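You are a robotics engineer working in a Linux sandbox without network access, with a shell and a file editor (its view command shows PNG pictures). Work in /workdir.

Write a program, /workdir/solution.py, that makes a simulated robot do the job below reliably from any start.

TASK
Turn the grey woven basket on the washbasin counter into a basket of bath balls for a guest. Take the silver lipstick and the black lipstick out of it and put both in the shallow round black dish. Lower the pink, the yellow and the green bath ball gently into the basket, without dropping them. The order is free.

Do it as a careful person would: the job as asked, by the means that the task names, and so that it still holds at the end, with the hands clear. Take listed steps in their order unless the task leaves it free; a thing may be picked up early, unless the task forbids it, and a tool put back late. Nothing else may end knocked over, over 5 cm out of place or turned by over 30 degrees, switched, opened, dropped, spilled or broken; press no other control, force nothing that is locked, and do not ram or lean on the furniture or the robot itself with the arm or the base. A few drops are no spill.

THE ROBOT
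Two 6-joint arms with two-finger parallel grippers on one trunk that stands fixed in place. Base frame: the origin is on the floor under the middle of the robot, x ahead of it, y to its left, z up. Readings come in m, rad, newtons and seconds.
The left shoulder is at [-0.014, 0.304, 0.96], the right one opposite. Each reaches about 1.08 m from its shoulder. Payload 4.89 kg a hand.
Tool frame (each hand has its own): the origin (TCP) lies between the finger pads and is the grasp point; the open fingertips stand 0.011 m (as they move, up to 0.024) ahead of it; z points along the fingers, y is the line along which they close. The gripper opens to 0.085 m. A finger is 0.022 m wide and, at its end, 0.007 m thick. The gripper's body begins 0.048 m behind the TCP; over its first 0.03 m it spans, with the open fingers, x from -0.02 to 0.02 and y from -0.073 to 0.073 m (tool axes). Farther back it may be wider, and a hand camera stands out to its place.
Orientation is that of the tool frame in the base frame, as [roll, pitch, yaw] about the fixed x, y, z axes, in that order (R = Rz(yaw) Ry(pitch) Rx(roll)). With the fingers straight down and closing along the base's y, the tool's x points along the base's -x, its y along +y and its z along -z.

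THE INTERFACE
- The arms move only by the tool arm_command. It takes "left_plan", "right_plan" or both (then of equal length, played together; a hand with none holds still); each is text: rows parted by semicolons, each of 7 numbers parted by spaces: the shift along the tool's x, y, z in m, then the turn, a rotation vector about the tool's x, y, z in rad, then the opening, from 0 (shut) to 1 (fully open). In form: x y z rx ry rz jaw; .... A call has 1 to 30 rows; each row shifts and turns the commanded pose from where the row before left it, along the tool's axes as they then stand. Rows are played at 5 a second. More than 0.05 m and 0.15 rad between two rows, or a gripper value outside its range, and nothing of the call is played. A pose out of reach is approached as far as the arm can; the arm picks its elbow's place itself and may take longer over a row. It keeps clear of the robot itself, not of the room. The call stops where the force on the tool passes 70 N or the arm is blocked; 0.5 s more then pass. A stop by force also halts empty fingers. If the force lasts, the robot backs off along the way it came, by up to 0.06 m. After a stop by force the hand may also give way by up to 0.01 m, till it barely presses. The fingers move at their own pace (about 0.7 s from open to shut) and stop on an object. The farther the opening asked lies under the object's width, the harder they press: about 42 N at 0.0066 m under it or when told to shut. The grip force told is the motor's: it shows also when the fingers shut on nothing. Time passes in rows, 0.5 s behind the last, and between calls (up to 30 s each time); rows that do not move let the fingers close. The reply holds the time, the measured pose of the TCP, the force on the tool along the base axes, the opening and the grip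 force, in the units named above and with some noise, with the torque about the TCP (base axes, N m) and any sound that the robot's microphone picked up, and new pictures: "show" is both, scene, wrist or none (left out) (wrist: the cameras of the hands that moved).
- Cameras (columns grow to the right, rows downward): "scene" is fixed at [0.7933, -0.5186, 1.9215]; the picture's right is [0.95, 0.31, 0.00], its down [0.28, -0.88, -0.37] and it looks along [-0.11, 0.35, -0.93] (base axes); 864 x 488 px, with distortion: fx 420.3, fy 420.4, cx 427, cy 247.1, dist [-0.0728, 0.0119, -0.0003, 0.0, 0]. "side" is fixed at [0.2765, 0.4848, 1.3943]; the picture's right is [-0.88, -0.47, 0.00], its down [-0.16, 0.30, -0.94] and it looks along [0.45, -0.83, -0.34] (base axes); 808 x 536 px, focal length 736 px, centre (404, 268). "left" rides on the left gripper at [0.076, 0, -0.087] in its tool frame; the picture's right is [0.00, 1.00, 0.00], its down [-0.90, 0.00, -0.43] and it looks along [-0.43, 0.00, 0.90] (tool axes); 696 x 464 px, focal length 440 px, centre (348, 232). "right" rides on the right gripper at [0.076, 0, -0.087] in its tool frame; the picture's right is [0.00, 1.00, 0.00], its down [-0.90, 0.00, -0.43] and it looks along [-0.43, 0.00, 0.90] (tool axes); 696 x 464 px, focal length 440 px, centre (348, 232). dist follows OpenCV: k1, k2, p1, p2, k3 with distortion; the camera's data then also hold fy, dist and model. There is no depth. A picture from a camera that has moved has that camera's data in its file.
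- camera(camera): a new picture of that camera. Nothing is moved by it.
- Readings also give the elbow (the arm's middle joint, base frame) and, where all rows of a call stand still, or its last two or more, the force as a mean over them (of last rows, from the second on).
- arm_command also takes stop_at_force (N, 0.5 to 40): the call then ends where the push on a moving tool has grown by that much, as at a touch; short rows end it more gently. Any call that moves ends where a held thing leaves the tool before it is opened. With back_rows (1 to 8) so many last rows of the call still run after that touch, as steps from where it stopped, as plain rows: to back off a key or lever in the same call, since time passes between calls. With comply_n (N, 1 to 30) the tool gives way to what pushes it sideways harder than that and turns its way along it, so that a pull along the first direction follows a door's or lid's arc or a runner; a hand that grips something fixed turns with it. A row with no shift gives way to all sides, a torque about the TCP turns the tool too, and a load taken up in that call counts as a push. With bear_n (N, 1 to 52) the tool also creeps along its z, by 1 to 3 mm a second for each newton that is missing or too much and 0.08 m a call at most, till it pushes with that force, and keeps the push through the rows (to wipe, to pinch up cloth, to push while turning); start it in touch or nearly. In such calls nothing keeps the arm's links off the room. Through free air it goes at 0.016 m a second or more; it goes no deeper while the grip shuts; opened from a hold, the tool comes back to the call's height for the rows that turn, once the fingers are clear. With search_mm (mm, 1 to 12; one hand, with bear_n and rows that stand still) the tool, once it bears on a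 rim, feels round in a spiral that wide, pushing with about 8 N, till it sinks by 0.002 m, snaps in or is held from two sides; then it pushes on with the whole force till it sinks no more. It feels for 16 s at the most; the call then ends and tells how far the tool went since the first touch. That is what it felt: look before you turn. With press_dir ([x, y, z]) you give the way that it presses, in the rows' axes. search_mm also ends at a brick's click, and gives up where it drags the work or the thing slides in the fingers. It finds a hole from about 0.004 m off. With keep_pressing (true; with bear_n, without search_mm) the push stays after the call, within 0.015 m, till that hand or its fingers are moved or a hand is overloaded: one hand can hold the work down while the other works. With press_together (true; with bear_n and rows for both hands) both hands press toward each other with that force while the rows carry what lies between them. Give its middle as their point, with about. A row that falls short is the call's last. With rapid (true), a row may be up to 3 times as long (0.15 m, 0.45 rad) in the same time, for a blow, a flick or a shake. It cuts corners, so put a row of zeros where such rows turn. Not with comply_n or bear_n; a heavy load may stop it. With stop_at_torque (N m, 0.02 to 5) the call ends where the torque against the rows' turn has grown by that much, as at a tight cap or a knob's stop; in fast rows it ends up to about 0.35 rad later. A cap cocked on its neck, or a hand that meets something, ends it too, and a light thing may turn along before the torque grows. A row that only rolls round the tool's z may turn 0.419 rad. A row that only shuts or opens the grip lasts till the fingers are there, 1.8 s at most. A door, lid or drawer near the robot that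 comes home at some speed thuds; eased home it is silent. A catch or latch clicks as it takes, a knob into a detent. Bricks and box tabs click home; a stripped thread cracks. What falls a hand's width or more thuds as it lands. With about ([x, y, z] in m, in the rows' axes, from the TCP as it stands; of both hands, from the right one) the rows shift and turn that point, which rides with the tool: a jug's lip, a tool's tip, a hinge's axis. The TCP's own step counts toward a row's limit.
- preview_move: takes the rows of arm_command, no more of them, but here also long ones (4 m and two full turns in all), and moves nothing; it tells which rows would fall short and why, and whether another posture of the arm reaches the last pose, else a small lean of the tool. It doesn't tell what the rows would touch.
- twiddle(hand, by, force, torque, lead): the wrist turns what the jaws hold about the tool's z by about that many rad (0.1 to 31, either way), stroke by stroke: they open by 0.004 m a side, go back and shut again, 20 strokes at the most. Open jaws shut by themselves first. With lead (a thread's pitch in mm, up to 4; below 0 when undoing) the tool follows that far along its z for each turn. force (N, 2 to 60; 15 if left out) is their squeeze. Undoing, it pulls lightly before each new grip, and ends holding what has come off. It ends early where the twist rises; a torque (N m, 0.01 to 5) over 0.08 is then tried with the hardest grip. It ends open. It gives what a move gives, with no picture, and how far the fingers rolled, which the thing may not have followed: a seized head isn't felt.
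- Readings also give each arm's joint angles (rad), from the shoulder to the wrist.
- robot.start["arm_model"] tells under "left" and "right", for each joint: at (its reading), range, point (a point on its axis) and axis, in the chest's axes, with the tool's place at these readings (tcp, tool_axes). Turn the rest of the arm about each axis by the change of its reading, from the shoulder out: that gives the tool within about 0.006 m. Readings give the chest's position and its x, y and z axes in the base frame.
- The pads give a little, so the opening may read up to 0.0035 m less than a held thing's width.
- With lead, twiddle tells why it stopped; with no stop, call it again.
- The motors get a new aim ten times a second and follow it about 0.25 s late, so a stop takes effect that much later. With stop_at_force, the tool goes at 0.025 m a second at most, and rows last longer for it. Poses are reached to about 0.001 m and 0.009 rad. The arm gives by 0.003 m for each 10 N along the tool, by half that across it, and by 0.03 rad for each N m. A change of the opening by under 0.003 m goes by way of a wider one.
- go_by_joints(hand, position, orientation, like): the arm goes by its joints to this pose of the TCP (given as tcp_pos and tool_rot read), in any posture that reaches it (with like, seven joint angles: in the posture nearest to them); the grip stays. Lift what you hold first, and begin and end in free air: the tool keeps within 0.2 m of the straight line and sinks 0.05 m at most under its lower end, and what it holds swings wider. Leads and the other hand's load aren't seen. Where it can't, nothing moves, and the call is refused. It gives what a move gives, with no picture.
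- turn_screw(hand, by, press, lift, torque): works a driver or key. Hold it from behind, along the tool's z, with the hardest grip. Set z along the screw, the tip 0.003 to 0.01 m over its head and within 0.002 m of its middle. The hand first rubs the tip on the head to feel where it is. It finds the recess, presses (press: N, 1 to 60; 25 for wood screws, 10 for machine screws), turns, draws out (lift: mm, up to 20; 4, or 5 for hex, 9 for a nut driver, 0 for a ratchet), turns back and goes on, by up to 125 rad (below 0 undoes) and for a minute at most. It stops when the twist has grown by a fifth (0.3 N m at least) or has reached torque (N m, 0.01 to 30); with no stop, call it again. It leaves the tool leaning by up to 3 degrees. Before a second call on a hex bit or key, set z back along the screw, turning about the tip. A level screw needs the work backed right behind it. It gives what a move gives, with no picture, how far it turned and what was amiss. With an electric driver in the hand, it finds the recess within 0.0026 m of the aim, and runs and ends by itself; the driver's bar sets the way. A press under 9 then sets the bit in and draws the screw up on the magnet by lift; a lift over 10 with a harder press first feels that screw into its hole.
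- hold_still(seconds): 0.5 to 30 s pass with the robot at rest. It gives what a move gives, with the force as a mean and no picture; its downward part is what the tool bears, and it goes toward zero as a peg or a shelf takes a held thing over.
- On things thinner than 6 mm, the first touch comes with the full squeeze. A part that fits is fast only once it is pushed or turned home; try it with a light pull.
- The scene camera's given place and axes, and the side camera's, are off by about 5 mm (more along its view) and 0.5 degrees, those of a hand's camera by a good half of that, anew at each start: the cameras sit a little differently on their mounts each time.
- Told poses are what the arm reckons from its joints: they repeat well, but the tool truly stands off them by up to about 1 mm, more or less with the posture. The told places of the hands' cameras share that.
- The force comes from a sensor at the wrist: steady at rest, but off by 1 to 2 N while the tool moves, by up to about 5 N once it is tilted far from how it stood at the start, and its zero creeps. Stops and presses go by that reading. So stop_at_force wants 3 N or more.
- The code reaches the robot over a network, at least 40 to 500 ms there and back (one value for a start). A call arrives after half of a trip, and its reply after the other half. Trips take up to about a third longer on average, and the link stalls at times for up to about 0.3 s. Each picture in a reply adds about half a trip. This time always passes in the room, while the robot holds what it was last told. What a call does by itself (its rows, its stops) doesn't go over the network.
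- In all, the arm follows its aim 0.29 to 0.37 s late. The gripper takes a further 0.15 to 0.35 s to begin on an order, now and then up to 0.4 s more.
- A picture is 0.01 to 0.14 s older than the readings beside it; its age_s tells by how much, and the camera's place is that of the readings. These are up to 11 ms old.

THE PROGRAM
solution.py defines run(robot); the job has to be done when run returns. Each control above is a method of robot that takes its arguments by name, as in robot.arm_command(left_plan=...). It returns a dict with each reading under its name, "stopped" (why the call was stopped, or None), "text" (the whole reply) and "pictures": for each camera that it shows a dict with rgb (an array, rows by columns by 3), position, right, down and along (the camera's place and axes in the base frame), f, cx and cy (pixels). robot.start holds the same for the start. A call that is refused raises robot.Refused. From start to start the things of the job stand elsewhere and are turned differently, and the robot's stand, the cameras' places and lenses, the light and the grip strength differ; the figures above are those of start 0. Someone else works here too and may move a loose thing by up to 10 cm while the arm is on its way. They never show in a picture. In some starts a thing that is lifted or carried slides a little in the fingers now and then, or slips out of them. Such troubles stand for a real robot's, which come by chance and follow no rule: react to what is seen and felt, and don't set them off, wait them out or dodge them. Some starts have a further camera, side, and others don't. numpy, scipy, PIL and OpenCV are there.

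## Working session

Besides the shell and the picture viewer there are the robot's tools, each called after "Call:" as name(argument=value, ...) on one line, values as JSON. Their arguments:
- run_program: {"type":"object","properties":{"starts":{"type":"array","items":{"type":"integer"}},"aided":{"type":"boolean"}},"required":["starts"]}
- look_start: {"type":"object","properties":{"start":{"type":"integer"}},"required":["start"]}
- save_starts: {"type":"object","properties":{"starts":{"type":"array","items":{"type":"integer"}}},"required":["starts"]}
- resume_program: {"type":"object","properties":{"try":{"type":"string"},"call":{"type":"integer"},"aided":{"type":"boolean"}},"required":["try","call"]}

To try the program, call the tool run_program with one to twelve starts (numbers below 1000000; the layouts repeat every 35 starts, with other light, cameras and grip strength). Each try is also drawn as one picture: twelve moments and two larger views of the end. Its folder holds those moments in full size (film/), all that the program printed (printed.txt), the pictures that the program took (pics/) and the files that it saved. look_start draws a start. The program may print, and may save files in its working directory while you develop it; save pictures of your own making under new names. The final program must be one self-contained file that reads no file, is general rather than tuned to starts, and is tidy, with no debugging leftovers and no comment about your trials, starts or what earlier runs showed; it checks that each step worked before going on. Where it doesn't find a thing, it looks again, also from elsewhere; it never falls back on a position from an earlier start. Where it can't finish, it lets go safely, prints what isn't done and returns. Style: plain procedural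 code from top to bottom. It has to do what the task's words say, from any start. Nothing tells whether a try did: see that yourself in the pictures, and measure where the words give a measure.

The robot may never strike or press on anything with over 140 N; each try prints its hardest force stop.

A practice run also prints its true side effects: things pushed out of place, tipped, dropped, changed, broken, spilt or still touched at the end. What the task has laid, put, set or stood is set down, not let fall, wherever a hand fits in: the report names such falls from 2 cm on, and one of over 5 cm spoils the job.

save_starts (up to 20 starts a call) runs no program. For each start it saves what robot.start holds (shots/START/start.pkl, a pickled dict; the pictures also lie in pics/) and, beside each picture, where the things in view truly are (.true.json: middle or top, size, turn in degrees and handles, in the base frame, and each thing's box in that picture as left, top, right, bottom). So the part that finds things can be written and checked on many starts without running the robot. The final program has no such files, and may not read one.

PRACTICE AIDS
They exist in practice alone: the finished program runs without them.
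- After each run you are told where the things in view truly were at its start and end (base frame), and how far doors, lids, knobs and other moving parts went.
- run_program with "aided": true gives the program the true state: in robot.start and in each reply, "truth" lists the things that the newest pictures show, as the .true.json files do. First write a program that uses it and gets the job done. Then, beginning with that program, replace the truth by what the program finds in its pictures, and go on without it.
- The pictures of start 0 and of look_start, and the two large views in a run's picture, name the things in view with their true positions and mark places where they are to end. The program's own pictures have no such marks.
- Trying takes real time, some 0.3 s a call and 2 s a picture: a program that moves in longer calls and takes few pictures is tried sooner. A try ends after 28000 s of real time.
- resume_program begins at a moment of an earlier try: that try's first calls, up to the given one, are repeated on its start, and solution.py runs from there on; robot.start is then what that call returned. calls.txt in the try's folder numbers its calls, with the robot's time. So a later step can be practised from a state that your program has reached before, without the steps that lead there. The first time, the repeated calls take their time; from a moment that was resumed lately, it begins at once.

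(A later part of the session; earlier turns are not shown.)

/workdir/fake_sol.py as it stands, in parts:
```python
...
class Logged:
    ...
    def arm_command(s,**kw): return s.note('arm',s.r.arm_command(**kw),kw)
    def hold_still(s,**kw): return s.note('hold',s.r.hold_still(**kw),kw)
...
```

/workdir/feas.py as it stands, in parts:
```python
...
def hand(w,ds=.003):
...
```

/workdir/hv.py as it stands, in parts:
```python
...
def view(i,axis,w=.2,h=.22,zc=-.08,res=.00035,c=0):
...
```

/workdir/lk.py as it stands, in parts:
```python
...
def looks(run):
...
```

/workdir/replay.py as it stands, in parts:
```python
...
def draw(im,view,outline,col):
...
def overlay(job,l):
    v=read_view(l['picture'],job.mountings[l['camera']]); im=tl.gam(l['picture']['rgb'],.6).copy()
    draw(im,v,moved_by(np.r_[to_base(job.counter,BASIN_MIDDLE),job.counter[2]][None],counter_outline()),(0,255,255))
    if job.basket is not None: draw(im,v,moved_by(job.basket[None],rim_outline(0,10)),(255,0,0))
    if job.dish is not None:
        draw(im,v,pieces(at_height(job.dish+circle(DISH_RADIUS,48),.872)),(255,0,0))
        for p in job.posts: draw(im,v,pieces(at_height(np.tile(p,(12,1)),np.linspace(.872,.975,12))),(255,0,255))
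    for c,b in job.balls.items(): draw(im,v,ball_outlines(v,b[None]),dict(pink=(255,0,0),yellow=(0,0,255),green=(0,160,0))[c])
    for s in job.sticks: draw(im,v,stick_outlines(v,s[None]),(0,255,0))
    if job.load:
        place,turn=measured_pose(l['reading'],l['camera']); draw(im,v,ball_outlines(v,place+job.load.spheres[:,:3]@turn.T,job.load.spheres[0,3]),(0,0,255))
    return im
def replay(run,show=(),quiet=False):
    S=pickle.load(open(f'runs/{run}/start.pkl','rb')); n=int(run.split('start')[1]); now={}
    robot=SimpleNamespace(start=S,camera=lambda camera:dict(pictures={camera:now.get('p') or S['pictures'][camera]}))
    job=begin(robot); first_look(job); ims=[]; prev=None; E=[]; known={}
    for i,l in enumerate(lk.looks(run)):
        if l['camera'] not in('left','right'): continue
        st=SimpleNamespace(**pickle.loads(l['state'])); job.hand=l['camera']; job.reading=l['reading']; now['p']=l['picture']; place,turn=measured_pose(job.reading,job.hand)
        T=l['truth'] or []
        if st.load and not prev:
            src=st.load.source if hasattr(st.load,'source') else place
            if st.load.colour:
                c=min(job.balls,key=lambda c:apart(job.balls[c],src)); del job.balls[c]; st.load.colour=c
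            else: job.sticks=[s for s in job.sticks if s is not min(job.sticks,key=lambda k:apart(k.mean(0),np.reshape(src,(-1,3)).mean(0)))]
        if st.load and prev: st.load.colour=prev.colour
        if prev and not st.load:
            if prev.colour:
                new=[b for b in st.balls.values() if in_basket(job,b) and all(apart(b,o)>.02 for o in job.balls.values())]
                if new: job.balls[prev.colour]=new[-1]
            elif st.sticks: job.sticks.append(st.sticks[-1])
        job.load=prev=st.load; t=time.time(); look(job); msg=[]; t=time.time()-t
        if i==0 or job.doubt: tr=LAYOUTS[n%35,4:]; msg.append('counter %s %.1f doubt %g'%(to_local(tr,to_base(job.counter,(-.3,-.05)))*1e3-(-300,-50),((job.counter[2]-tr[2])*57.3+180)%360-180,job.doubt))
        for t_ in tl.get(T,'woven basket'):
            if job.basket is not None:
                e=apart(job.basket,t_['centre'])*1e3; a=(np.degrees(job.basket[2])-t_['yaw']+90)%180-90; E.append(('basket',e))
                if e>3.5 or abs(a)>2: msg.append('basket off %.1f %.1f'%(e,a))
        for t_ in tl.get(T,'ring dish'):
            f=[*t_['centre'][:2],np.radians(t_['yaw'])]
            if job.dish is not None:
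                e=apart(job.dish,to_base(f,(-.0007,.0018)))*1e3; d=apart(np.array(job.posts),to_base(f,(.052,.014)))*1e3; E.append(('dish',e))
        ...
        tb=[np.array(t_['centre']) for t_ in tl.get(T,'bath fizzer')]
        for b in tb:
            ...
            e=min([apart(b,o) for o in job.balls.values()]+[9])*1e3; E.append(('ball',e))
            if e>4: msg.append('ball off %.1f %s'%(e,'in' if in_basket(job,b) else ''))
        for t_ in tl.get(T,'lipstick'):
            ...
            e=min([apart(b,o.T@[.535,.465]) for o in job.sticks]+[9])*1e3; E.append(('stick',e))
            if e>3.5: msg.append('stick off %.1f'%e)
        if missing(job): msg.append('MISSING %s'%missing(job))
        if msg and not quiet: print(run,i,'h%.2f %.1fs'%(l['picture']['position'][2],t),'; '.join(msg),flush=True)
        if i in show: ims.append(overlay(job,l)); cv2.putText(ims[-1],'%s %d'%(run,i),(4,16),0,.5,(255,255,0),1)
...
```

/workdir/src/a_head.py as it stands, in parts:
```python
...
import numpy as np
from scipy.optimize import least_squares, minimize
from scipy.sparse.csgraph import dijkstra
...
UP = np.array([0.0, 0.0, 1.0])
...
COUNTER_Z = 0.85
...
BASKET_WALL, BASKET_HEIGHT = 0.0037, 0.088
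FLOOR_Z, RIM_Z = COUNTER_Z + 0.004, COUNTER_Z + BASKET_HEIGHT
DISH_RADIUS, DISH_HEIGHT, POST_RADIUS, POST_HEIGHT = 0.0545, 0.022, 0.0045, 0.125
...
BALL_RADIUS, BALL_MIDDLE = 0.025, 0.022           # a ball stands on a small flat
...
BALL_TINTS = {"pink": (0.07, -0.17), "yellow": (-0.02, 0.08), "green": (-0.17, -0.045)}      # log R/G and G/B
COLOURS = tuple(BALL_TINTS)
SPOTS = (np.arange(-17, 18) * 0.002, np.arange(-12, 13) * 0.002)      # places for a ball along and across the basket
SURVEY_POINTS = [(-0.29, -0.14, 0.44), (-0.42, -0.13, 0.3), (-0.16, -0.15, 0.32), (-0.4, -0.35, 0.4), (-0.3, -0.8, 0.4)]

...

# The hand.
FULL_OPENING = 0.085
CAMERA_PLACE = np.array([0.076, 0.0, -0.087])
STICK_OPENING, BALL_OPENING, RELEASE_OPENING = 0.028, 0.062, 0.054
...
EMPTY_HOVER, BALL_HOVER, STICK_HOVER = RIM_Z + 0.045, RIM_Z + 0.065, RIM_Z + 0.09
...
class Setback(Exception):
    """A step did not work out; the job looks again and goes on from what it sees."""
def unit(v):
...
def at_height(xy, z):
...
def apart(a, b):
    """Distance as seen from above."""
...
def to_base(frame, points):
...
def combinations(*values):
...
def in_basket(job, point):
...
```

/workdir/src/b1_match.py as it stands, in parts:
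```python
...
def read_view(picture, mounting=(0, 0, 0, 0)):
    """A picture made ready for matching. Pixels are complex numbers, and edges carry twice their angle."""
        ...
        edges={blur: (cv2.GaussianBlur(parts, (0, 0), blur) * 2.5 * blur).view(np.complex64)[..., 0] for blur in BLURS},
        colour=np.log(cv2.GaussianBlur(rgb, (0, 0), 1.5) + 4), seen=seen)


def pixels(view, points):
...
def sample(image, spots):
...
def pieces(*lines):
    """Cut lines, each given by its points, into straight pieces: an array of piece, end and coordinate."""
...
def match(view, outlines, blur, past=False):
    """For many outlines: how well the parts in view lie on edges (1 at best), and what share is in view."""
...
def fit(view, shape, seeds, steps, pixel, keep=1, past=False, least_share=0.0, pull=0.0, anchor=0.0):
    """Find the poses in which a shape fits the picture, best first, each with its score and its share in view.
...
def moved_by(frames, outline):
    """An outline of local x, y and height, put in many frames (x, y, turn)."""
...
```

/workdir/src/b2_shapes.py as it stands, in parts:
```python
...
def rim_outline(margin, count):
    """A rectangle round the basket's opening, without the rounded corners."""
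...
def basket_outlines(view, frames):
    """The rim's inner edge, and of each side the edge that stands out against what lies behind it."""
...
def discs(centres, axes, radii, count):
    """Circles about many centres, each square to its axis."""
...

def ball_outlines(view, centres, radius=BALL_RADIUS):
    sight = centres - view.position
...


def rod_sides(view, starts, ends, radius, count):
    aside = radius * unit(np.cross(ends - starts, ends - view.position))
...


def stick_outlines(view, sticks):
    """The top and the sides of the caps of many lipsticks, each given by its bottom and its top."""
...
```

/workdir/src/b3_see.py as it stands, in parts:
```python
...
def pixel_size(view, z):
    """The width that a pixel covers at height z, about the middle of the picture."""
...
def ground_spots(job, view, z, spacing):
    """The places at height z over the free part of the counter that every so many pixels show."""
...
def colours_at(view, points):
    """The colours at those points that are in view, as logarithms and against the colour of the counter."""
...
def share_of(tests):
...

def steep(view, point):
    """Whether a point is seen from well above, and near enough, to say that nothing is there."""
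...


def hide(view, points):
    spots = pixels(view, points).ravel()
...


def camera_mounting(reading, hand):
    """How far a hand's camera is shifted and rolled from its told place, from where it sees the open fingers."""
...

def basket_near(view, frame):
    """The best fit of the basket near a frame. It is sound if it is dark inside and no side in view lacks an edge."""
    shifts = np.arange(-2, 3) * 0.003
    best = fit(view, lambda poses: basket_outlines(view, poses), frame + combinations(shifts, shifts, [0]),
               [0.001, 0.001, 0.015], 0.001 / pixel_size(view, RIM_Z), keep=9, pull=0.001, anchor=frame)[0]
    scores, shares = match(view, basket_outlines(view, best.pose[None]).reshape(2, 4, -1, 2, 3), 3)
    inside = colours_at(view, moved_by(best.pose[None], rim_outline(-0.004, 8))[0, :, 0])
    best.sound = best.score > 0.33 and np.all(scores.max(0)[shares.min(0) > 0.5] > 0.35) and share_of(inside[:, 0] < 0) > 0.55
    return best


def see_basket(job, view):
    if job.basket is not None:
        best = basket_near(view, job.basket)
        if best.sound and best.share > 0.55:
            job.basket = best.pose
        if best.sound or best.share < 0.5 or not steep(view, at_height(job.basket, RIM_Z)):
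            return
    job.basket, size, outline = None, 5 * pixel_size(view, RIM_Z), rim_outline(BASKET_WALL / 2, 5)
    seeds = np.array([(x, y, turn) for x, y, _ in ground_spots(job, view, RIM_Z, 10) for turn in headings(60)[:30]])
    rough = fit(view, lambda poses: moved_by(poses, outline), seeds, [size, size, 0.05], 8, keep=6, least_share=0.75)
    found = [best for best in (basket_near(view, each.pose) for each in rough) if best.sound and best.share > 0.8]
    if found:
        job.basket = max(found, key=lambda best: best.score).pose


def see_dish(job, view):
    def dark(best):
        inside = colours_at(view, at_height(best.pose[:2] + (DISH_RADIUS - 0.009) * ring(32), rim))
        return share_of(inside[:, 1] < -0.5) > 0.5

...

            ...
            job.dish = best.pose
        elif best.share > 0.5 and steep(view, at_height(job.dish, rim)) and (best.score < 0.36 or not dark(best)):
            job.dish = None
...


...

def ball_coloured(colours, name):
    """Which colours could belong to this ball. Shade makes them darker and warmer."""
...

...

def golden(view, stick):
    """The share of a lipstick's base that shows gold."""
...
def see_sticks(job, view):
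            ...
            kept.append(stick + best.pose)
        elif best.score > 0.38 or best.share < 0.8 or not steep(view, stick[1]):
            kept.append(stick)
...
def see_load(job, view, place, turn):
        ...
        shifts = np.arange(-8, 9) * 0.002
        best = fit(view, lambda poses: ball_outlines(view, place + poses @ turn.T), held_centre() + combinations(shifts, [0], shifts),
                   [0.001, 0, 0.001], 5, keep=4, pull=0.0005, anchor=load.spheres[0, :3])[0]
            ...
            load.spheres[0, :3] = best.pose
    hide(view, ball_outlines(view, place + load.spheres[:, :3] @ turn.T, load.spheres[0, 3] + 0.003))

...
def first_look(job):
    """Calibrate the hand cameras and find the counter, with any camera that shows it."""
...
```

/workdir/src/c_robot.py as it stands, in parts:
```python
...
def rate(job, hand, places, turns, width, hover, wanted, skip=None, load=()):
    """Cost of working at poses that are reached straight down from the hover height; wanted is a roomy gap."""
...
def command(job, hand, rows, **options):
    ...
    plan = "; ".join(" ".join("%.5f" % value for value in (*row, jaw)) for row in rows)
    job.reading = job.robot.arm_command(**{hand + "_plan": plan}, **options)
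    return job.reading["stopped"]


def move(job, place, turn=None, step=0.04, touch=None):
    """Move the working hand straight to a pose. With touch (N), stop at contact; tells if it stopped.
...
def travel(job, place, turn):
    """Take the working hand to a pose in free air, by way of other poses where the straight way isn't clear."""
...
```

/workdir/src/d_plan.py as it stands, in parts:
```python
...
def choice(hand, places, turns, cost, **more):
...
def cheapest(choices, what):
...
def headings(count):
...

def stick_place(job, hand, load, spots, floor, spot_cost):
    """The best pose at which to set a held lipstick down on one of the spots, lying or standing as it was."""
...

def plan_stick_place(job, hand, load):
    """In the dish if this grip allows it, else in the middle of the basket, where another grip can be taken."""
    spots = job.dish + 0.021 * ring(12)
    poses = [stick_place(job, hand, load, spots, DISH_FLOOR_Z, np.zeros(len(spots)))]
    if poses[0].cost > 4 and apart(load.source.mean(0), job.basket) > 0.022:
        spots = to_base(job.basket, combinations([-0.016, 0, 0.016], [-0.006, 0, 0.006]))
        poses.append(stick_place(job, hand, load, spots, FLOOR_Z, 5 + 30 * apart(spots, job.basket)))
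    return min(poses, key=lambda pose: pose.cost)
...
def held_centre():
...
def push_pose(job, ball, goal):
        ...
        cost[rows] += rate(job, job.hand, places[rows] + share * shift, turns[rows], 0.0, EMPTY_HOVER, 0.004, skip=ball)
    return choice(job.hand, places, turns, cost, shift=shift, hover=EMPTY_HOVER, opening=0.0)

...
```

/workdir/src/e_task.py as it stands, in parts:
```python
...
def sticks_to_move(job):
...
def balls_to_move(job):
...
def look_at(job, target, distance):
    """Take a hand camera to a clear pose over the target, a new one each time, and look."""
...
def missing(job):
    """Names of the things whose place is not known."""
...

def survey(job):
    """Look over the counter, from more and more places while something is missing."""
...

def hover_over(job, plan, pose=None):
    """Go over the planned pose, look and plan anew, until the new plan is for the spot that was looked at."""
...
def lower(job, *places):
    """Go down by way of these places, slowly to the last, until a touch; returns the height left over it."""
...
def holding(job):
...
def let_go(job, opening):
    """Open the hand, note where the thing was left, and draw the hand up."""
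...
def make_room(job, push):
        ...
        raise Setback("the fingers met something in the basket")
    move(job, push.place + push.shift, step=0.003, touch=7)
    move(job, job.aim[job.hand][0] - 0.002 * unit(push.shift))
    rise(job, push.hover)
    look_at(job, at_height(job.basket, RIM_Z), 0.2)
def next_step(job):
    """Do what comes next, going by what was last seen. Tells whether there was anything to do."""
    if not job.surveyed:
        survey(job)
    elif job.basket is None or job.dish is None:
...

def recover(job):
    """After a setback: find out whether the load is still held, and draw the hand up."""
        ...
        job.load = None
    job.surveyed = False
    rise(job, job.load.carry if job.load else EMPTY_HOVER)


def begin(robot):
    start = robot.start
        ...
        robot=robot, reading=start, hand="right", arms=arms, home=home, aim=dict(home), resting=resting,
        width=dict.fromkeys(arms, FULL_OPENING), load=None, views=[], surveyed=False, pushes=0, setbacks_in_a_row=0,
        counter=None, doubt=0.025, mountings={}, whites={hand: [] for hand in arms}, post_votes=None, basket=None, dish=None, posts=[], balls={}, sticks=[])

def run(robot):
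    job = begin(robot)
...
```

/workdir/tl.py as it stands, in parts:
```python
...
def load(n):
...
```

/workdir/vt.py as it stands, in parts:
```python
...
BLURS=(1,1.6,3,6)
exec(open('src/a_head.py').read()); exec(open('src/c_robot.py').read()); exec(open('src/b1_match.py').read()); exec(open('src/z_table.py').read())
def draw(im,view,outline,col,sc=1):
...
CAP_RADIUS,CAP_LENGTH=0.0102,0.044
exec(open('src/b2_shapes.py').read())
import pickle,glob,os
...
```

```bash
cd /workdir
sed -i "s/            src=st.load.source/            src=st.load.source if hasattr(st.load,'source') else place/; s/<=.01\]/<=.01]/; s/if apart(s.mean(0),src.mean(0))>.01\]/if s is not min(job.sticks,key=lambda k:apart(k.mean(0),np.reshape(src,(-1,3)).mean(0)))]/" replay.py
export OMP_NUM_THREADS=1; python3 replay.py 010_start10:1:18:29 010_start31:7:26 010_start13:20 010_start21:0 010_start3:26
```

```text
(no output)
```

View /workdir/v/p.png

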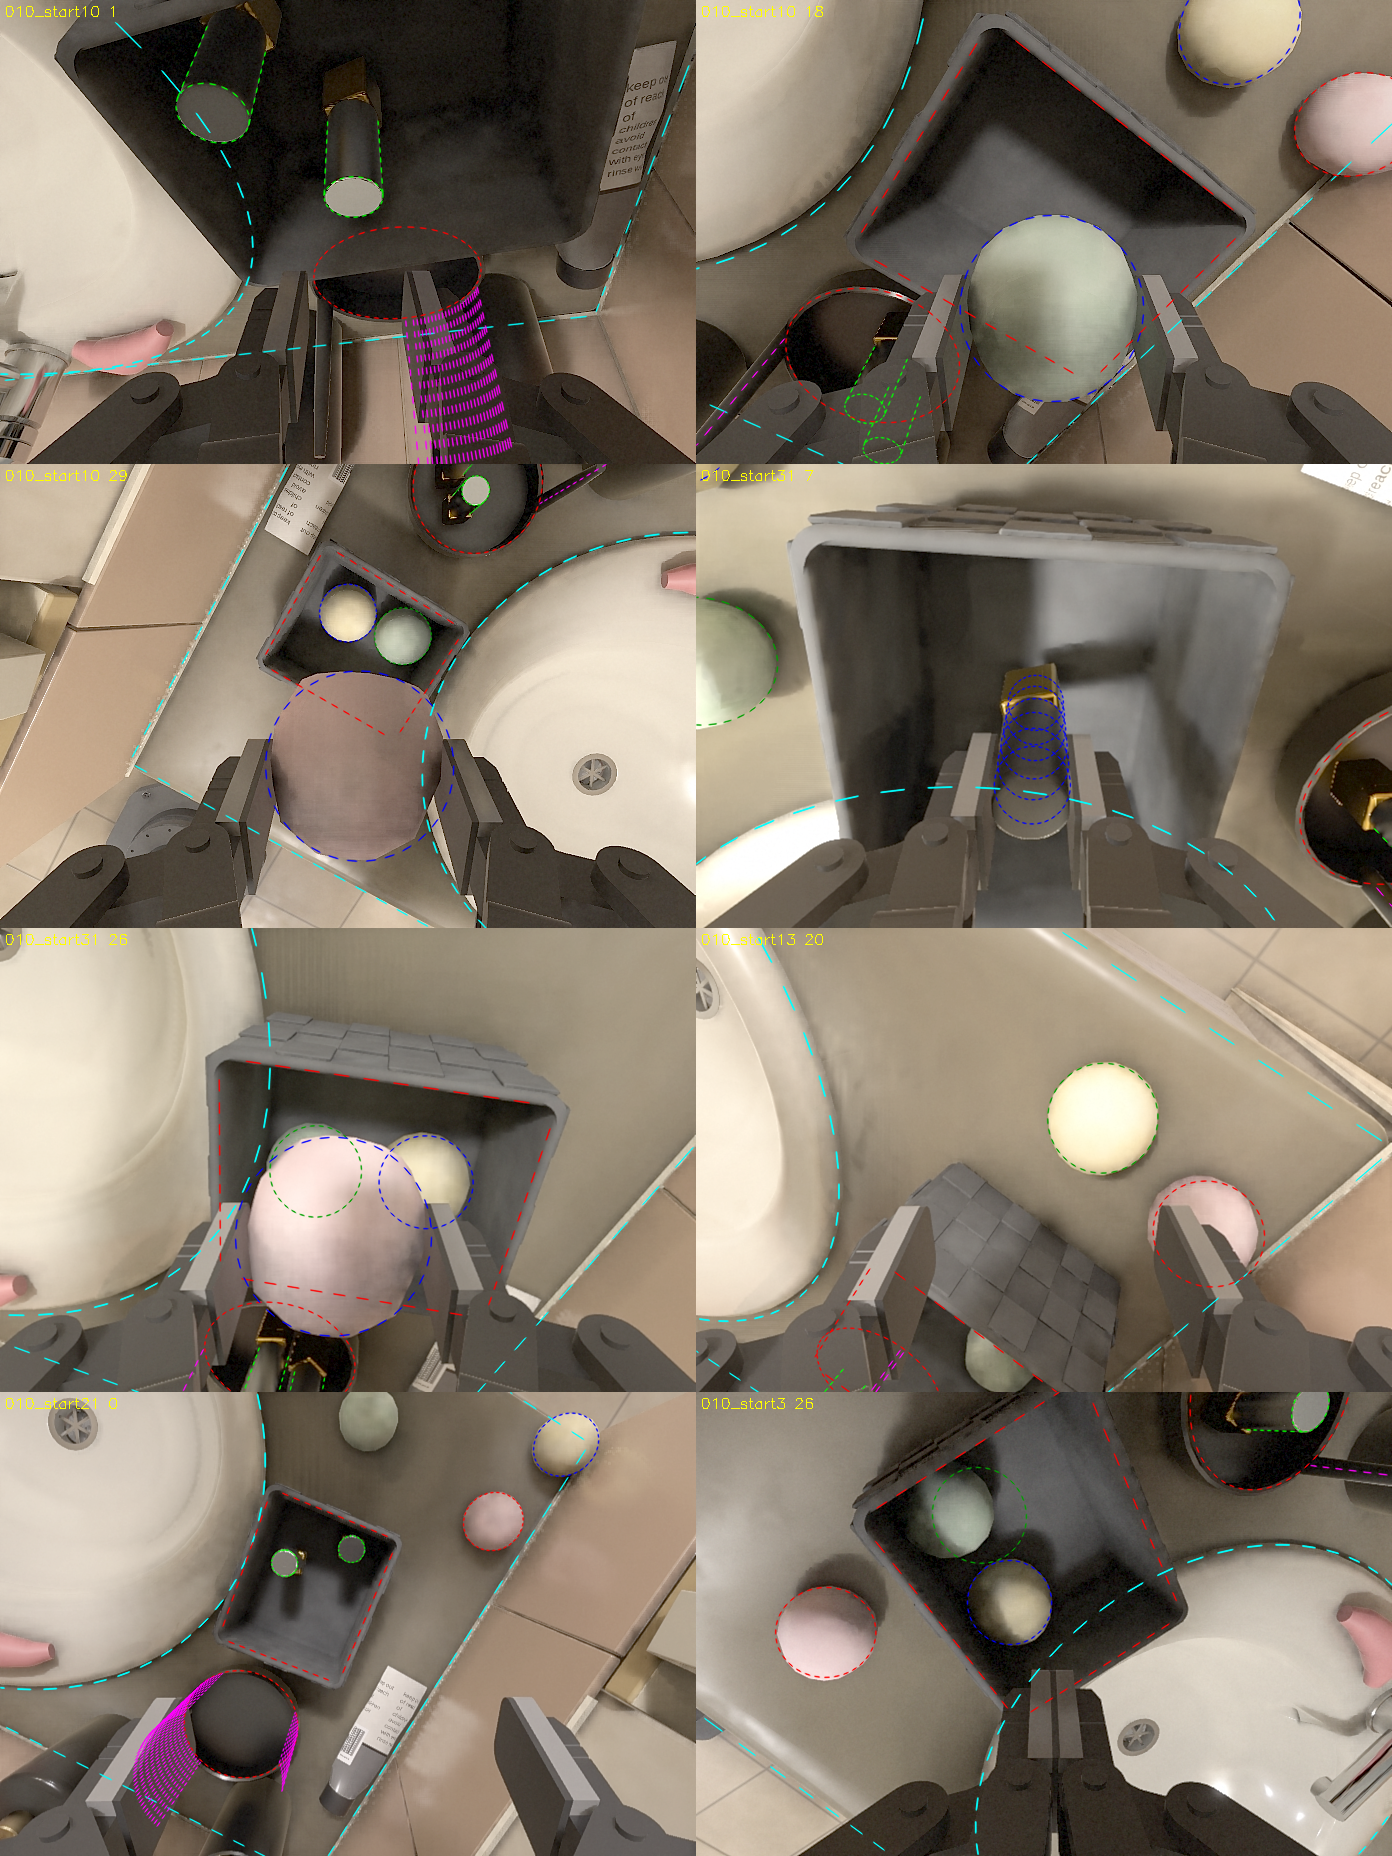

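```bash
cd /workdir; cat > t_ball.py <<'EOF'
from replay import *
import pl
P=[]
for run in [os.path.basename(r) for r in sorted(glob.glob('runs/010*')+glob.glob('runs/009*'))]:
    S=pickle.load(open(f'runs/{run}/start.pkl','rb')); M=camera_mounting(S,'right')
    for l in lk.looks(run):
        if l['camera']!='right' or l['picture']['position'][2]>1.15: continue
        v=None
        for t in tl.get(l['truth'],'bath fizzer'):
            c=np.array(t['centre'])
            if c[2]>.875 or t['tilt']>3: continue
            v=v or read_view(l['picture'],M); v.seen[280:]=0
            r=fit(v,lambda q:ball_outlines(v,q),c,[.002,.002,0],4)[0]
            if r.share<1 or r.score<.4: continue
            c=r.pose; R=np.arange(.021,.030,.00025)
            o=np.array([ball_outlines(v,c[None],x)[0] for x in R])
            s=match(v,o[:,:,None],1)[0]; k=s.argmax(0); rad=np.where(s.max(0)>.5,R[k],np.nan)
            n=unit(o[16].mean(1)-c)
            # width over opposite pieces is free of the centre's error
            for j in range(16): P.append((abs(n[j,2]-n[j+16,2])/2,(rad[j]+rad[j+16])/2*1e3))
P=np.array(P); P=P[np.isfinite(P[:,1])]
for a in np.arange(0,.9,.1):
    s=(P[:,0]>=a)&(P[:,0]<a+.1)
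    if s.sum()>3: print('%.1f'%a,s.sum(),np.percentile(P[s,1],[25,50,75]).round(2).tolist())
EOF
export OMP_NUM_THREADS=1; python3 t_ball.py
```

```text
0.0 179 [24.44, 24.63, 24.75]
0.1 202 [24.38, 24.63, 24.75]
0.2 276 [24.63, 24.75, 25.0]
0.3 325 [25.13, 25.38, 25.63]
0.4 173 [25.63, 25.88, 26.13]
0.5 120 [26.13, 26.38, 26.75]
0.6 48 [26.5, 27.13, 27.25]
0.7 9 [25.75, 26.13, 27.25]
```

```bash
cd /workdir; python3 - <<'EOF'
s=open('src/b2_shapes.py').read()
a=s.index('def ball_outlines'); b=s.index('def rod_sides')
s=s[:a]+'''def sphere_rims(view, centres, radius):
    sight = centres - view.position
    share = np.minimum(radius ** 2 / np.sum(sight ** 2, -1), 0.9)
    return discs(centres - share[:, None] * sight, unit(sight), radius * np.sqrt(1 - share), 32)


def ball_outlines(view, centres, up=UP):
    """Bath balls have flat ends and full shoulders."""
    spokes = sphere_rims(view, centres, BALL_RADIUS) - centres[:, None]
    rise = (spokes @ up)[..., None] ** 2 / BALL_RADIUS ** 2
    return pieces(centres[:, None] + 0.0015 * up + spokes * (0.984 + 0.4 * rise * (1 - rise) - 0.044 * rise))


'''+s[b:]
open('src/b2_shapes.py','w').write(s)

s=open('src/b1_match.py').read()
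s=s.replace("colour=np.log(cv2.GaussianBlur(rgb, (0, 0), 1.5) + 4), seen=seen)","colour=np.log(cv2.GaussianBlur(rgb, (0, 0), 1.5) + 4), seen=seen)")
open('src/b1_match.py','w').write(s)

s=open('src/b3_see.py').read()
a=s.index('def steep'); b=s.index('def hide')
s=s[:a]+'''def can_miss(job, view, point):
    """Whether a thing that does not show at this point counts as gone: it would be seen from well above.

    After repeated setbacks only a survey decides that, so that one poor view cannot block the job.
    """
    sight = view.position - point
    return (job.surveying or job.setbacks_in_a_row < 2) and 0.72 * np.linalg.norm(sight) < sight[2] < 0.5


'''+s[b:]
a=s.index('def basket_near'); b=s.index('def see_dish')
s=s[:a]+'''def basket_near(view, frame):
    """The best fit of the basket near a frame, with the score of its weakest side in view."""
    shifts = np.arange(-2, 3) * 0.003
    best = fit(view, lambda poses: basket_outlines(view, poses), frame + combinations(shifts, shifts, [0]),
               [0.001, 0.001, 0.015], 0.001 / pixel_size(view, RIM_Z), keep=9, pull=0.001, anchor=frame)[0]
    scores, shares = match(view, basket_outlines(view, best.pose[None]).reshape(2, 4, -1, 2, 3), 3)
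    best.weakest = np.min(scores.max(0), where=shares.min(0) > 0.5, initial=1)
    return best


def see_basket(job, view):
    def dark(best):
        return share_of(colours_at(view, moved_by(best.pose[None], rim_outline(-0.004, 8))[0, :, 0])[:, 0] < 0) > 0.55

    if job.basket is not None:
        best = basket_near(view, job.basket)
        if best.share > 0.55 and best.score > 0.33 and best.weakest > 0.3:
            job.basket = best.pose
        elif best.share > 0.5 and (best.score < 0.25 or best.weakest < 0.15) and can_miss(job, view, at_height(job.basket, RIM_Z)):
            job.basket = None
    if job.basket is None:
        size, outline = 5 * pixel_size(view, RIM_Z), rim_outline(BASKET_WALL / 2, 5)
        seeds = [(x, y, turn) for x, y, _ in ground_spots(job, view, RIM_Z, 10) for turn in headings(60)[:30]]
        rough = fit(view, lambda poses: moved_by(poses, outline), seeds, [size, size, 0.05], 8, keep=6, least_share=0.75)
        found = sorted((basket_near(view, each.pose) for each in rough), key=lambda best: -best.score)
        job.basket = next((best.pose for best in found
                           if best.share > 0.8 and best.score > 0.38 and best.weakest > 0.35 and dark(best)), None)


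'''+s[b:]
s=s.replace("best.share > 0.5 and steep(view, at_height(job.dish, rim)) and (best.score < 0.36 or not dark(best)):","best.share > 0.5 and (best.score < 0.36 or not dark(best)) and can_miss(job, view, at_height(job.dish, rim)):")
s=s.replace("not steep(view, stick[1])","not can_miss(job, view, stick[1])")
a=s.index('def ball_coloured'); b=s.index('def golden')
s=s[:a]+'''def tint_misfits(colours):
    """How unlike each of the balls these colours are; under 1 is a match. Shade makes a colour warmer."""
    tints = -np.diff(colours, axis=-1)[..., None, :] - list(BALL_TINTS.values())
    return np.hypot(tints @ (0.88, -0.47) / 0.055, (tints @ (0.47, 0.88) - 0.05) / 0.15)


def ball_misfits(view, centre):
    """How unlike each of the balls a place looks. A ball is lighter than its surroundings; glare has no tint."""
    face = colours_at(view, np.vstack([sphere_rims(view, centre[None], share * BALL_RADIUS)[0] for share in (0.3, 0.6, 0.85)]))
    around = colours_at(view, sphere_rims(view, centre[None], 1.25 * BALL_RADIUS)[0])
    if len(face) < 30 or share_of(around[:, 1] < np.percentile(face[:, 1], 70) - 0.15) < 0.4:
        return np.full(len(COLOURS), 9.0)
    face = face[(face[:, 1] > -0.9) & (face[:, 1] > np.percentile(face[:, 1], 70) - 0.5)]
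    tinted = face[np.max(face + view.white, -1) < GLARE]
    return np.median(tint_misfits(tinted), 0) if len(tinted) > 10 else np.full(len(COLOURS), 0.9 if len(face) > 20 else 9.0)


def see_balls(job, view):
    def shape(poses):
        return ball_outlines(view, poses)

    level = COUNTER_Z + BALL_MIDDLE
    spots, size = ground_spots(job, view, level + 0.003, 5), 5 * pixel_size(view, level)
    colours = sample(view.colour, pixels(view, spots))
    spots = spots[(tint_misfits(colours - view.white).min(-1) < 1) & (colours[:, 1] > view.white[1] - 0.5) | (colours.max(-1) > GLARE)]
    seeds = np.vstack([spots + height * unit(view.position - spots) for height in (0, 0.012, 0.03)])
    found = [best for best in fit(view, shape, seeds, [size, size, 0.003], 5, keep=10, past=True, least_share=0.4) if best.score > 0.5]
    shifts = combinations(np.arange(-4, 5) * 0.002, np.arange(-4, 5) * 0.002, [0, 0.006])
    for ball in job.balls.values():
        near = fit(view, shape, ball + shifts, [0.002, 0.002, 0.002], 5, past=True, pull=0.001, anchor=ball)
        found += [best for best in near if best.score > 0.33]
    centres, costs = [], []
    for best in sorted(found, key=lambda each: -each.score):
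        misfits = ball_misfits(view, best.pose)
        alone = all(np.linalg.norm(best.pose - centre) > 0.035 for centre in centres)
        if best.share > 0.45 and alone and misfits.min() < 1 and -0.02 < best.pose[2] - level < 0.07:
            centres.append(best.pose)
            costs.append([misfit - 0.5 * (name in job.balls and apart(best.pose, job.balls[name]) < 0.015)
                          + 9 * bool(job.load and job.load.colour == name) for name, misfit in zip(COLOURS, misfits)])
    for name, ball in list(job.balls.items()):
        in_view = match(view, shape(ball[None]), 1, past=True)[1][0] > 0.75
        if in_view and can_miss(job, view, ball) and ball_misfits(view, ball).min() > 1.3:
            del job.balls[name]
    for row, column in zip(*linear_sum_assignment(np.minimum(np.reshape(costs, (-1, len(COLOURS))), 2))):
        if costs[row][column] < 1.2:
            centre = centres[row]
            rest = FLOOR_Z + BALL_MIDDLE if in_basket(job, centre) else level
            if centre[2] < rest + 0.008 or not in_basket(job, centre):
                centre = centre + (rest - centre[2]) * (centre - view.position) / (centre - view.position)[2]
            job.balls = {name: ball for name, ball in job.balls.items() if apart(ball, centre) > 0.015}
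            job.balls[COLOURS[column]] = centre


'''+s[b:]
s=s.replace("ball_outlines(view, place + poses @ turn.T), held_centre()","ball_outlines(view, place + poses @ turn.T, turn @ load.up), held_centre()")
s=s.replace("hide(view, ball_outlines(view, place + load.spheres[:, :3] @ turn.T, load.spheres[0, 3] + 0.003))","hide(view, sphere_rims(view, place + load.spheres[:, :3] @ turn.T, load.spheres[0, 3] + 0.003))")
open('src/b3_see.py','w').write(s)

s=open('src/a_head.py').read()
s=s.replace("from scipy.optimize import least_squares, minimize","from scipy.optimize import linear_sum_assignment")
s=s.replace("\n\n# The hand.","\nGLARE = np.log(238)                               # a brighter pixel has lost its tint\n\n# The hand.")
s=s.replace("[(-0.29, -0.14, 0.44), (-0.42, -0.13, 0.3), (-0.16, -0.15, 0.32),","[(-0.29, -0.14, 0.44), (-0.16, -0.15, 0.32), (-0.42, -0.13, 0.3),")
open('src/a_head.py','w').write(s)

s=open('src/d_plan.py').read()
a=s.index('def stick_place'); b=s.index('def plan_stick_place')
s=s[:a]+'''def set_down_pose(job, hand, load, spots, floor, spot_cost):
    """The best pose at which to set a held thing down on one of the spots, lying or standing as it was."""
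    for post in job.posts:
        spot_cost = spot_cost + 15 * np.maximum(0.06 - apart(spots, post), 0)
    for stick in job.sticks:
        if stick is not load.source:
            spot_cost = spot_cost + 40 * np.maximum(0.04 - apart(spots, stick.mean(0)), 0)
    heading, spot = combinations(headings(36), np.arange(len(spots))).T
    spot = spot.astype(int)
    turns = (Rotation.from_euler("z", heading[:, None]) * Rotation.align_vectors([UP], [load.up])[0]).as_matrix()
    lowest = np.min(load.spheres[:, :3] @ load.up - load.spheres[:, 3])
    places = at_height(spots[spot] - (turns @ load.spheres[:, :3].mean(0))[:, :2], floor - lowest)
    opening = load.width + 0.009
    cost = rate(job, hand, places + 0.004 * UP, turns, opening, load.carry, 0.008, load.source, load.spheres)
    return choice(hand, places, turns, cost + spot_cost[spot], hover=load.carry, opening=opening)


'''+s[b:]
s=s.replace("[stick_place(job","[set_down_pose(job").replace("append(stick_place(job","append(set_down_pose(job")
open('src/d_plan.py','w').write(s)

s=open('src/c_robot.py').read()
s=s.replace('''    job.reading = job.robot.arm_command(**{hand + "_plan": plan}, **options)
''','''    try:
        job.reading = job.robot.arm_command(**{hand + "_plan": plan}, **options)
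    except job.robot.Refused as refusal:
        raise Setback("a move was refused: %s" % refusal)
''')
open('src/c_robot.py','w').write(s)

s=open('src/e_task.py').read()
a=s.index('def survey'); b=s.index('def hover_over')
s=s[:a]+'''def post_unsure(job):
    return job.dish is not None and np.ptp(job.posts, axis=0).max() > 0.015


def survey(job):
    """Look over the counter, from more and more places while something is missing or unsure."""
    job.surveying = True
    for u, v, distance in SURVEY_POINTS:
        look_at(job, at_height(to_base(job.counter, (u, v)), COUNTER_Z), distance)
        if job.basket is not None and "lipstick" in missing(job):
            look_at(job, at_height(job.basket, RIM_Z), 0.22)
        if job.dish is not None and ("lipstick" in missing(job) or post_unsure(job)):
            look_at(job, at_height(job.dish, COUNTER_Z + POST_HEIGHT / 2), 0.24)
        if not (missing(job) or job.doubt or post_unsure(job)):
            break
    job.surveying, job.unfound = False, len(missing(job))


'''+s[b:]
s=s.replace('''    if not job.surveyed:
        survey(job)''','''    if job.surveying or len(missing(job)) > job.unfound:
        survey(job)''')
s=s.replace("    job.surveyed = False\n","    job.surveying = True\n").replace("surveyed=False, pushes","surveying=True, unfound=0, pushes")
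s=s.replace('''    move(job, push.place + push.shift, step=0.003, touch=7)
''','''    move(job, push.place + push.shift, step=0.003, touch=7)
    push.ball += job.aim[job.hand][0] - push.place - 0.003 * unit(push.shift)
''')
a=s.index('def run(robot)')
s=s[:a]+'''def set_aside(job):
    """Put what is held down on a free part of the counter."""
    spots = to_base(job.counter, combinations(np.arange(-0.48, -0.2, 0.04), np.arange(-0.32, -0.05, 0.04)))
    pose = cheapest([set_down_pose(job, job.hand, job.load, spots, COUNTER_Z, np.zeros(len(spots)))], "set the load aside")
    travel(job, at_height(pose.place, pose.hover), pose.turn)
    lower(job, pose.place + 0.01 * UP, pose.place - 0.008 * UP)
    let_go(job, pose.opening)


def finish(job):
    """Leave the hands empty and clear of the counter, and say what is not done."""
    for _ in range(3):
        try:
            if job.load:
                set_aside(job)
            travel(job, *job.home[job.hand])
            break
        except Setback as setback:
            recover(job, setback)
    undone = ["the %s was not found" % name for name in missing(job)]
    undone += ["a lipstick is not in the dish" for _ in sticks_to_move(job)]
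    undone += ["the %s bath ball is not in the basket" % colour for colour in balls_to_move(job)]
    undone += ["the hand still holds something"] * bool(job.load)
    print("Not done: " + "; ".join(undone) if undone else "Done: the lipsticks are in the dish, the balls in the basket.")


def run(robot):
    job = begin(robot)
    first_look(job)
    if job.counter is None:
        print("Not done: no camera shows the washbasin counter, so nothing was moved.")
        return
    for _ in range(60):
        held = job.load
        try:
            if job.setbacks_in_a_row > 7 or not next_step(job):
                break
            if held and not job.load:
                job.setbacks_in_a_row = 0
        except Setback as setback:
            recover(job, setback)
    finish(job)
'''
a=s.index('def recover'); b=s.index('def begin')
s=s[:a]+'''def recover(job, setback):
    """After a setback: find out whether the load is still held, and draw the hand up."""
    print("Setback:", setback)
    job.setbacks_in_a_row += 1
    job.surveying = True
    job.reading = job.robot.hold_still(seconds=1.0)
    if job.load and not holding(job):
        job.load = None
    try:
        rise(job, job.load.carry if job.load else EMPTY_HOVER)
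    except Setback as further:
        print("Setback:", further)


'''+s[b:]
open('src/e_task.py','w').write(s)
s=open('src/d_plan.py').read()
s=s.replace("cost, shift=shift, hover","cost, ball=ball, shift=shift, hover")
open('src/d_plan.py','w').write(s)
s=open('replay.py').read()
s=s.replace("draw(im,v,ball_outlines(v,place+job.load.spheres[:,:3]@turn.T,job.load.spheres[0,3]),(0,0,255))","draw(im,v,ball_outlines(v,place+job.load.spheres[:,:3]@turn.T,turn@job.load.up) if job.load.colour else stick_outlines(v,(place+job.load.ends@turn.T)[None]),(0,0,255))")
s=s.replace("job.load=prev=st.load;","job.surveying=False; job.load=prev=st.load;")
s=s.replace("        if st.load and prev: st.load.colour=prev.colour\n","        if st.load and prev: st.load.colour=prev.colour\n        if st.load and not hasattr(st.load,'up'): st.load.up=-UP\n")
s=s.replace("        if msg and not quiet:","        last,msg=known.get('m',()),[m for m in msg]; known['m']=msg; msg=[m for m in msg if m not in last and not (m.startswith('dish') and float(m.split()[2])<6)]\n        if msg and not quiet:")
s=s.replace("if e>4: msg.append('ball","if e>4.5: msg.append('ball").replace("if e>3.5 or abs(a)>2","if e>4 or abs(a)>2").replace("if e>3.5: msg.append('stick","if e>4: msg.append('stick")
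open('replay.py','w').write(s)
EOF
export OMP_NUM_THREADS=1; (python3 replay.py runs/009* runs/010_start7 > /tmp/g0.txt 2>&1 &  python3 replay.py runs/010_start[123]* ; wait; cat /tmp/g0.txt) 2>&1 | cut -c1-150
```

```text
010_start10 0 h1.27 1.2s counter [5.  1.6] -0.8 doubt 0
010_start10 5 h1.07 0.3s ball off 5.0 ; ball off 5.9 
010_start10 7 h1.07 0.3s ball off 6.3 ; ball off 5.2 
010_start10 25 h1.09 0.3s held off [ 0.  -0.4  5.7]
010_start10 28 h1.09 0.3s held off [3.6 1.  5.6]
010_start10 29 h1.27 0.3s held off [ 6.9  1.1 -3.5]
010_start10 30 h1.09 0.3s held off [ 4.7  0.7 -0.8]
010_start10 32 h1.26 0.3s ball off 5.4 in
010_start12 0 h1.27 1.1s counter [ 4.  -0.8] 0.2 doubt 0; ball off 7.2 ; stick off 53.0; MISSING ['dish', 'lipstick']
010_start12 1 h1.04 0.5s MISSING ['dish']
010_start12 5 h1.03 0.2s ball off 6.3 
010_start12 9 h1.07 0.3s ball off 4.6 
010_start12 20 h1.09 0.3s held off [2.2 0.2 5.4]
010_start13 0 h1.27 1.1s counter [0.1 0.8] -0.1 doubt 0
010_start13 1 h1.07 0.3s basket off 4.3 -0.6
010_start13 19 h1.13 0.3s basket off 4.2 -0.9
010_start13 25 h1.26 0.3s ball off 11.2 in
010_start21 0 h1.27 1.1s counter [ 1.2 -0.8] -0.0 doubt 0; ball off 140.1 ; MISSING ['green bath ball']
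010_start21 5 h1.03 0.2s ball off 139.9 
010_start21 13 h1.13 0.3s ball off 4.7 
010_start21 17 h1.09 0.3s held off [4.6 0.1 1.6]
010_start21 20 h1.09 0.3s held off [2.8 0.3 4.6]
010_start23 0 h1.27 1.2s counter [0.8 0.9] 0.1 doubt 0
010_start23 18 h1.09 0.3s held off [5.1 0.8 0.8]; stick off 4.2
010_start3 0 h1.26 1.2s counter [ 0.1 -2.1] -0.2 doubt 0
010_start3 19 h1.13 0.3s basket off 4.7 0.4
010_start3 20 h1.07 0.3s basket off 6.5 0.7
010_start3 26 h1.12 0.3s ball off 17.2 in
010_start31 0 h1.26 1.2s counter [-2.1  1.9] 0.1 doubt 0; stick off 54.3; MISSING ['lipstick']
010_start31 14 h1.27 0.3s ball off 9.9 
010_start31 19 h1.13 0.3s stick off 6.0
010_start31 21 h1.09 0.3s stick off 7.3
010_start31 26 h1.09 0.3s held off [ 6.1  0.5 -3.5]
basket [1.3 2.8 4.3 6.5]
dish [2.1 3.9 4.8 5.7]
ball [  2.1   4.   12.3 140.1]
held [3.  6.6 7.4 7.7]
stick [ 1.1  2.9  7.3 54.3]
009_start0 0 h1.27 1.2s counter [ 3.9 -3.2] 0.1 doubt 0; stick off 54.8; MISSING ['dish', 'lipstick']
009_start0 7 h1.10 0.3s ball off 4.8 
009_start0 8 h1.10 0.3s ball off 93.3 
009_start0 21 h1.09 0.3s ball off 141.5 in
009_start0 24 h1.09 0.3s held off [ 6.1  0.2 -3. ]; ball off 55.4 in
009_start0 26 h1.27 0.3s basket off 4.0 0.3
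009_start1 0 h1.27 1.1s counter [ 3.5 -0.9] 0.5 doubt 0; MISSING ['dish']
009_start1 1 h1.09 0.3s dish off 6.9 posts 10 2..18
009_start1 8 h1.09 0.3s ball off 84.7 
009_start1 15 h1.09 0.3s ball off 97.6 in
009_start1 18 h1.09 0.3s held off [ 4.9  1.5 -1.9]; ball off 56.7 in
009_start1 19 h1.27 0.2s held off [6.  1.7 1. ]; ball off 56.9 in; stick off 4.4
009_start1 20 h1.09 0.3s held off [4.9 2.3 1.3]; ball off 57.3 in
009_start1 21 h1.16 0.3s stick off 4.4
009_start2 0 h1.27 1.1s counter [ 5.3 -2.3] -0.7 doubt 0; ball off 7.9 ; ball off 5.1 ; stick off 50.8; MISSING ['dish', 'lipstick']
009_start2 1 h1.09 0.5s ball off 7.1 ; ball off 5.0 ; stick off 52.3
009_start2 2 h1.09 0.4s stick off 9000.0; MISSING ['lipstick']
009_start2 3 h1.07 0.4s stick off 113.8
009_start2 8 h1.27 0.3s ball off 5.3 ; ball off 5.8 
009_start2 10 h1.10 0.3s ball off 118.6 
009_start2 19 h1.14 0.2s stick off 4.0
009_start2 20 h1.09 0.3s dish off 6.0 posts 2 6..7
009_start2 23 h1.09 0.3s ball off 8.9 ; ball off 85.9 in
009_start2 25 h1.03 0.3s ball off 4.9 
009_start2 26 h1.09 0.3s held off [6.7 0.2 0.8]; ball off 48.1 in; stick off 5.8; stick off 4.1
009_start2 27 h1.27 0.2s ball off 49.9 in; stick off 5.4
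009_start2 28 h1.09 0.3s held off [5.6 0.3 3.5]; stick off 6.1
009_start2 29 h1.27 0.2s held off [ 5.2 -0.2  0.6]; ball off 47.1 in
009_start2 30 h1.09 0.3s held off [ 7.9  0.1 -4.9]; ball off 46.5 in
009_start5 0 h1.27 1.1s counter [-0.3  0.7] 0.2 doubt 0; stick off 55.4; MISSING ['dish', 'lipstick']
009_start5 2 h1.09 0.4s MISSING ['lipstick']
009_start5 8 h1.10 0.2s ball off 170.7 ; MISSING ['yellow bath ball']
009_start5 19 h1.09 0.3s ball off 174.6 in
009_start5 22 h1.10 0.3s held off [2.8 1.4 4.2]; ball off 54.5 in
009_start5 23 h1.15 0.3s ball off 4.7 in
009_start6 0 h1.27 1.2s counter [ 2.1 -1.2] -0.0 doubt 0; stick off 53.1; MISSING ['dish', 'lipstick']
009_start6 1 h1.09 0.5s stick off 52.8
009_start6 2 h1.09 0.4s stick off 9000.0; MISSING ['lipstick']
009_start6 3 h1.07 0.4s stick off 137.1
009_start6 17 h1.09 0.2s held off [-1.6  1.   6.6]; ball off 131.0 in
009_start6 20 h1.09 0.3s held off [4.4 0.4 0.6]; ball off 55.6 in
009_start6 21 h1.27 0.2s held off [ 3.9 -0.5  1.7]; ball off 55.8 in
009_start6 22 h1.09 0.3s held off [ 4.8  0.3 -1.3]
009_start6 23 h1.27 0.3s held off [ 6.1 -0.7  0.1]; ball off 57.8 in
009_start6 24 h1.09 0.3s held off [ 3.8  0.1 -0.3]
009_start9 0 h1.27 1.2s counter [ 7.1 -4.6] -0.5 doubt 0; basket off 4.1 -0.2; ball off 6.2 ; ball off 5.5 ; ball off 4.7 ; stick off 9000.0; stick of
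009_start9 1 h1.09 0.5s MISSING ['dish', 'lipstick']
009_start9 2 h1.09 0.4s MISSING ['lipstick']
009_start9 9 h1.09 0.3s ball off 92.9 
009_start9 10 h1.16 0.3s MISSING ['pink bath ball']
009_start9 14 h1.15 0.3s ball off 6.5 
009_start9 22 h1.09 0.3s ball off 142.3 in
009_start9 25 h1.09 0.3s held off [4.5 0.1 4.1]; ball off 55.5 in
009_start9 26 h1.15 0.3s ball off 4.7 in
010_start7 0 h1.27 1.1s counter [-6.2 -1.9] 0.4 doubt 0; ball off 99.6 ; MISSING ['green bath ball']
010_start7 9 h1.07 0.3s ball off 4.6 
010_start7 10 h1.09 0.3s held off [ 3.5 -0.2 -0.7]
010_start7 13 h1.13 0.4s MISSING ['dish']
010_start7 20 h1.09 0.3s held off [1.5 0.9 5.9]
basket [1.6 2.4 2.7 4.1]
dish [2.1 4.2 5.9 6.9]
ball [  2.4   6.5  99.6 174.6]
held [4.3 6.8 7.8 9.3]
stick [   1.8    3.3   55.4 9000. ]
```

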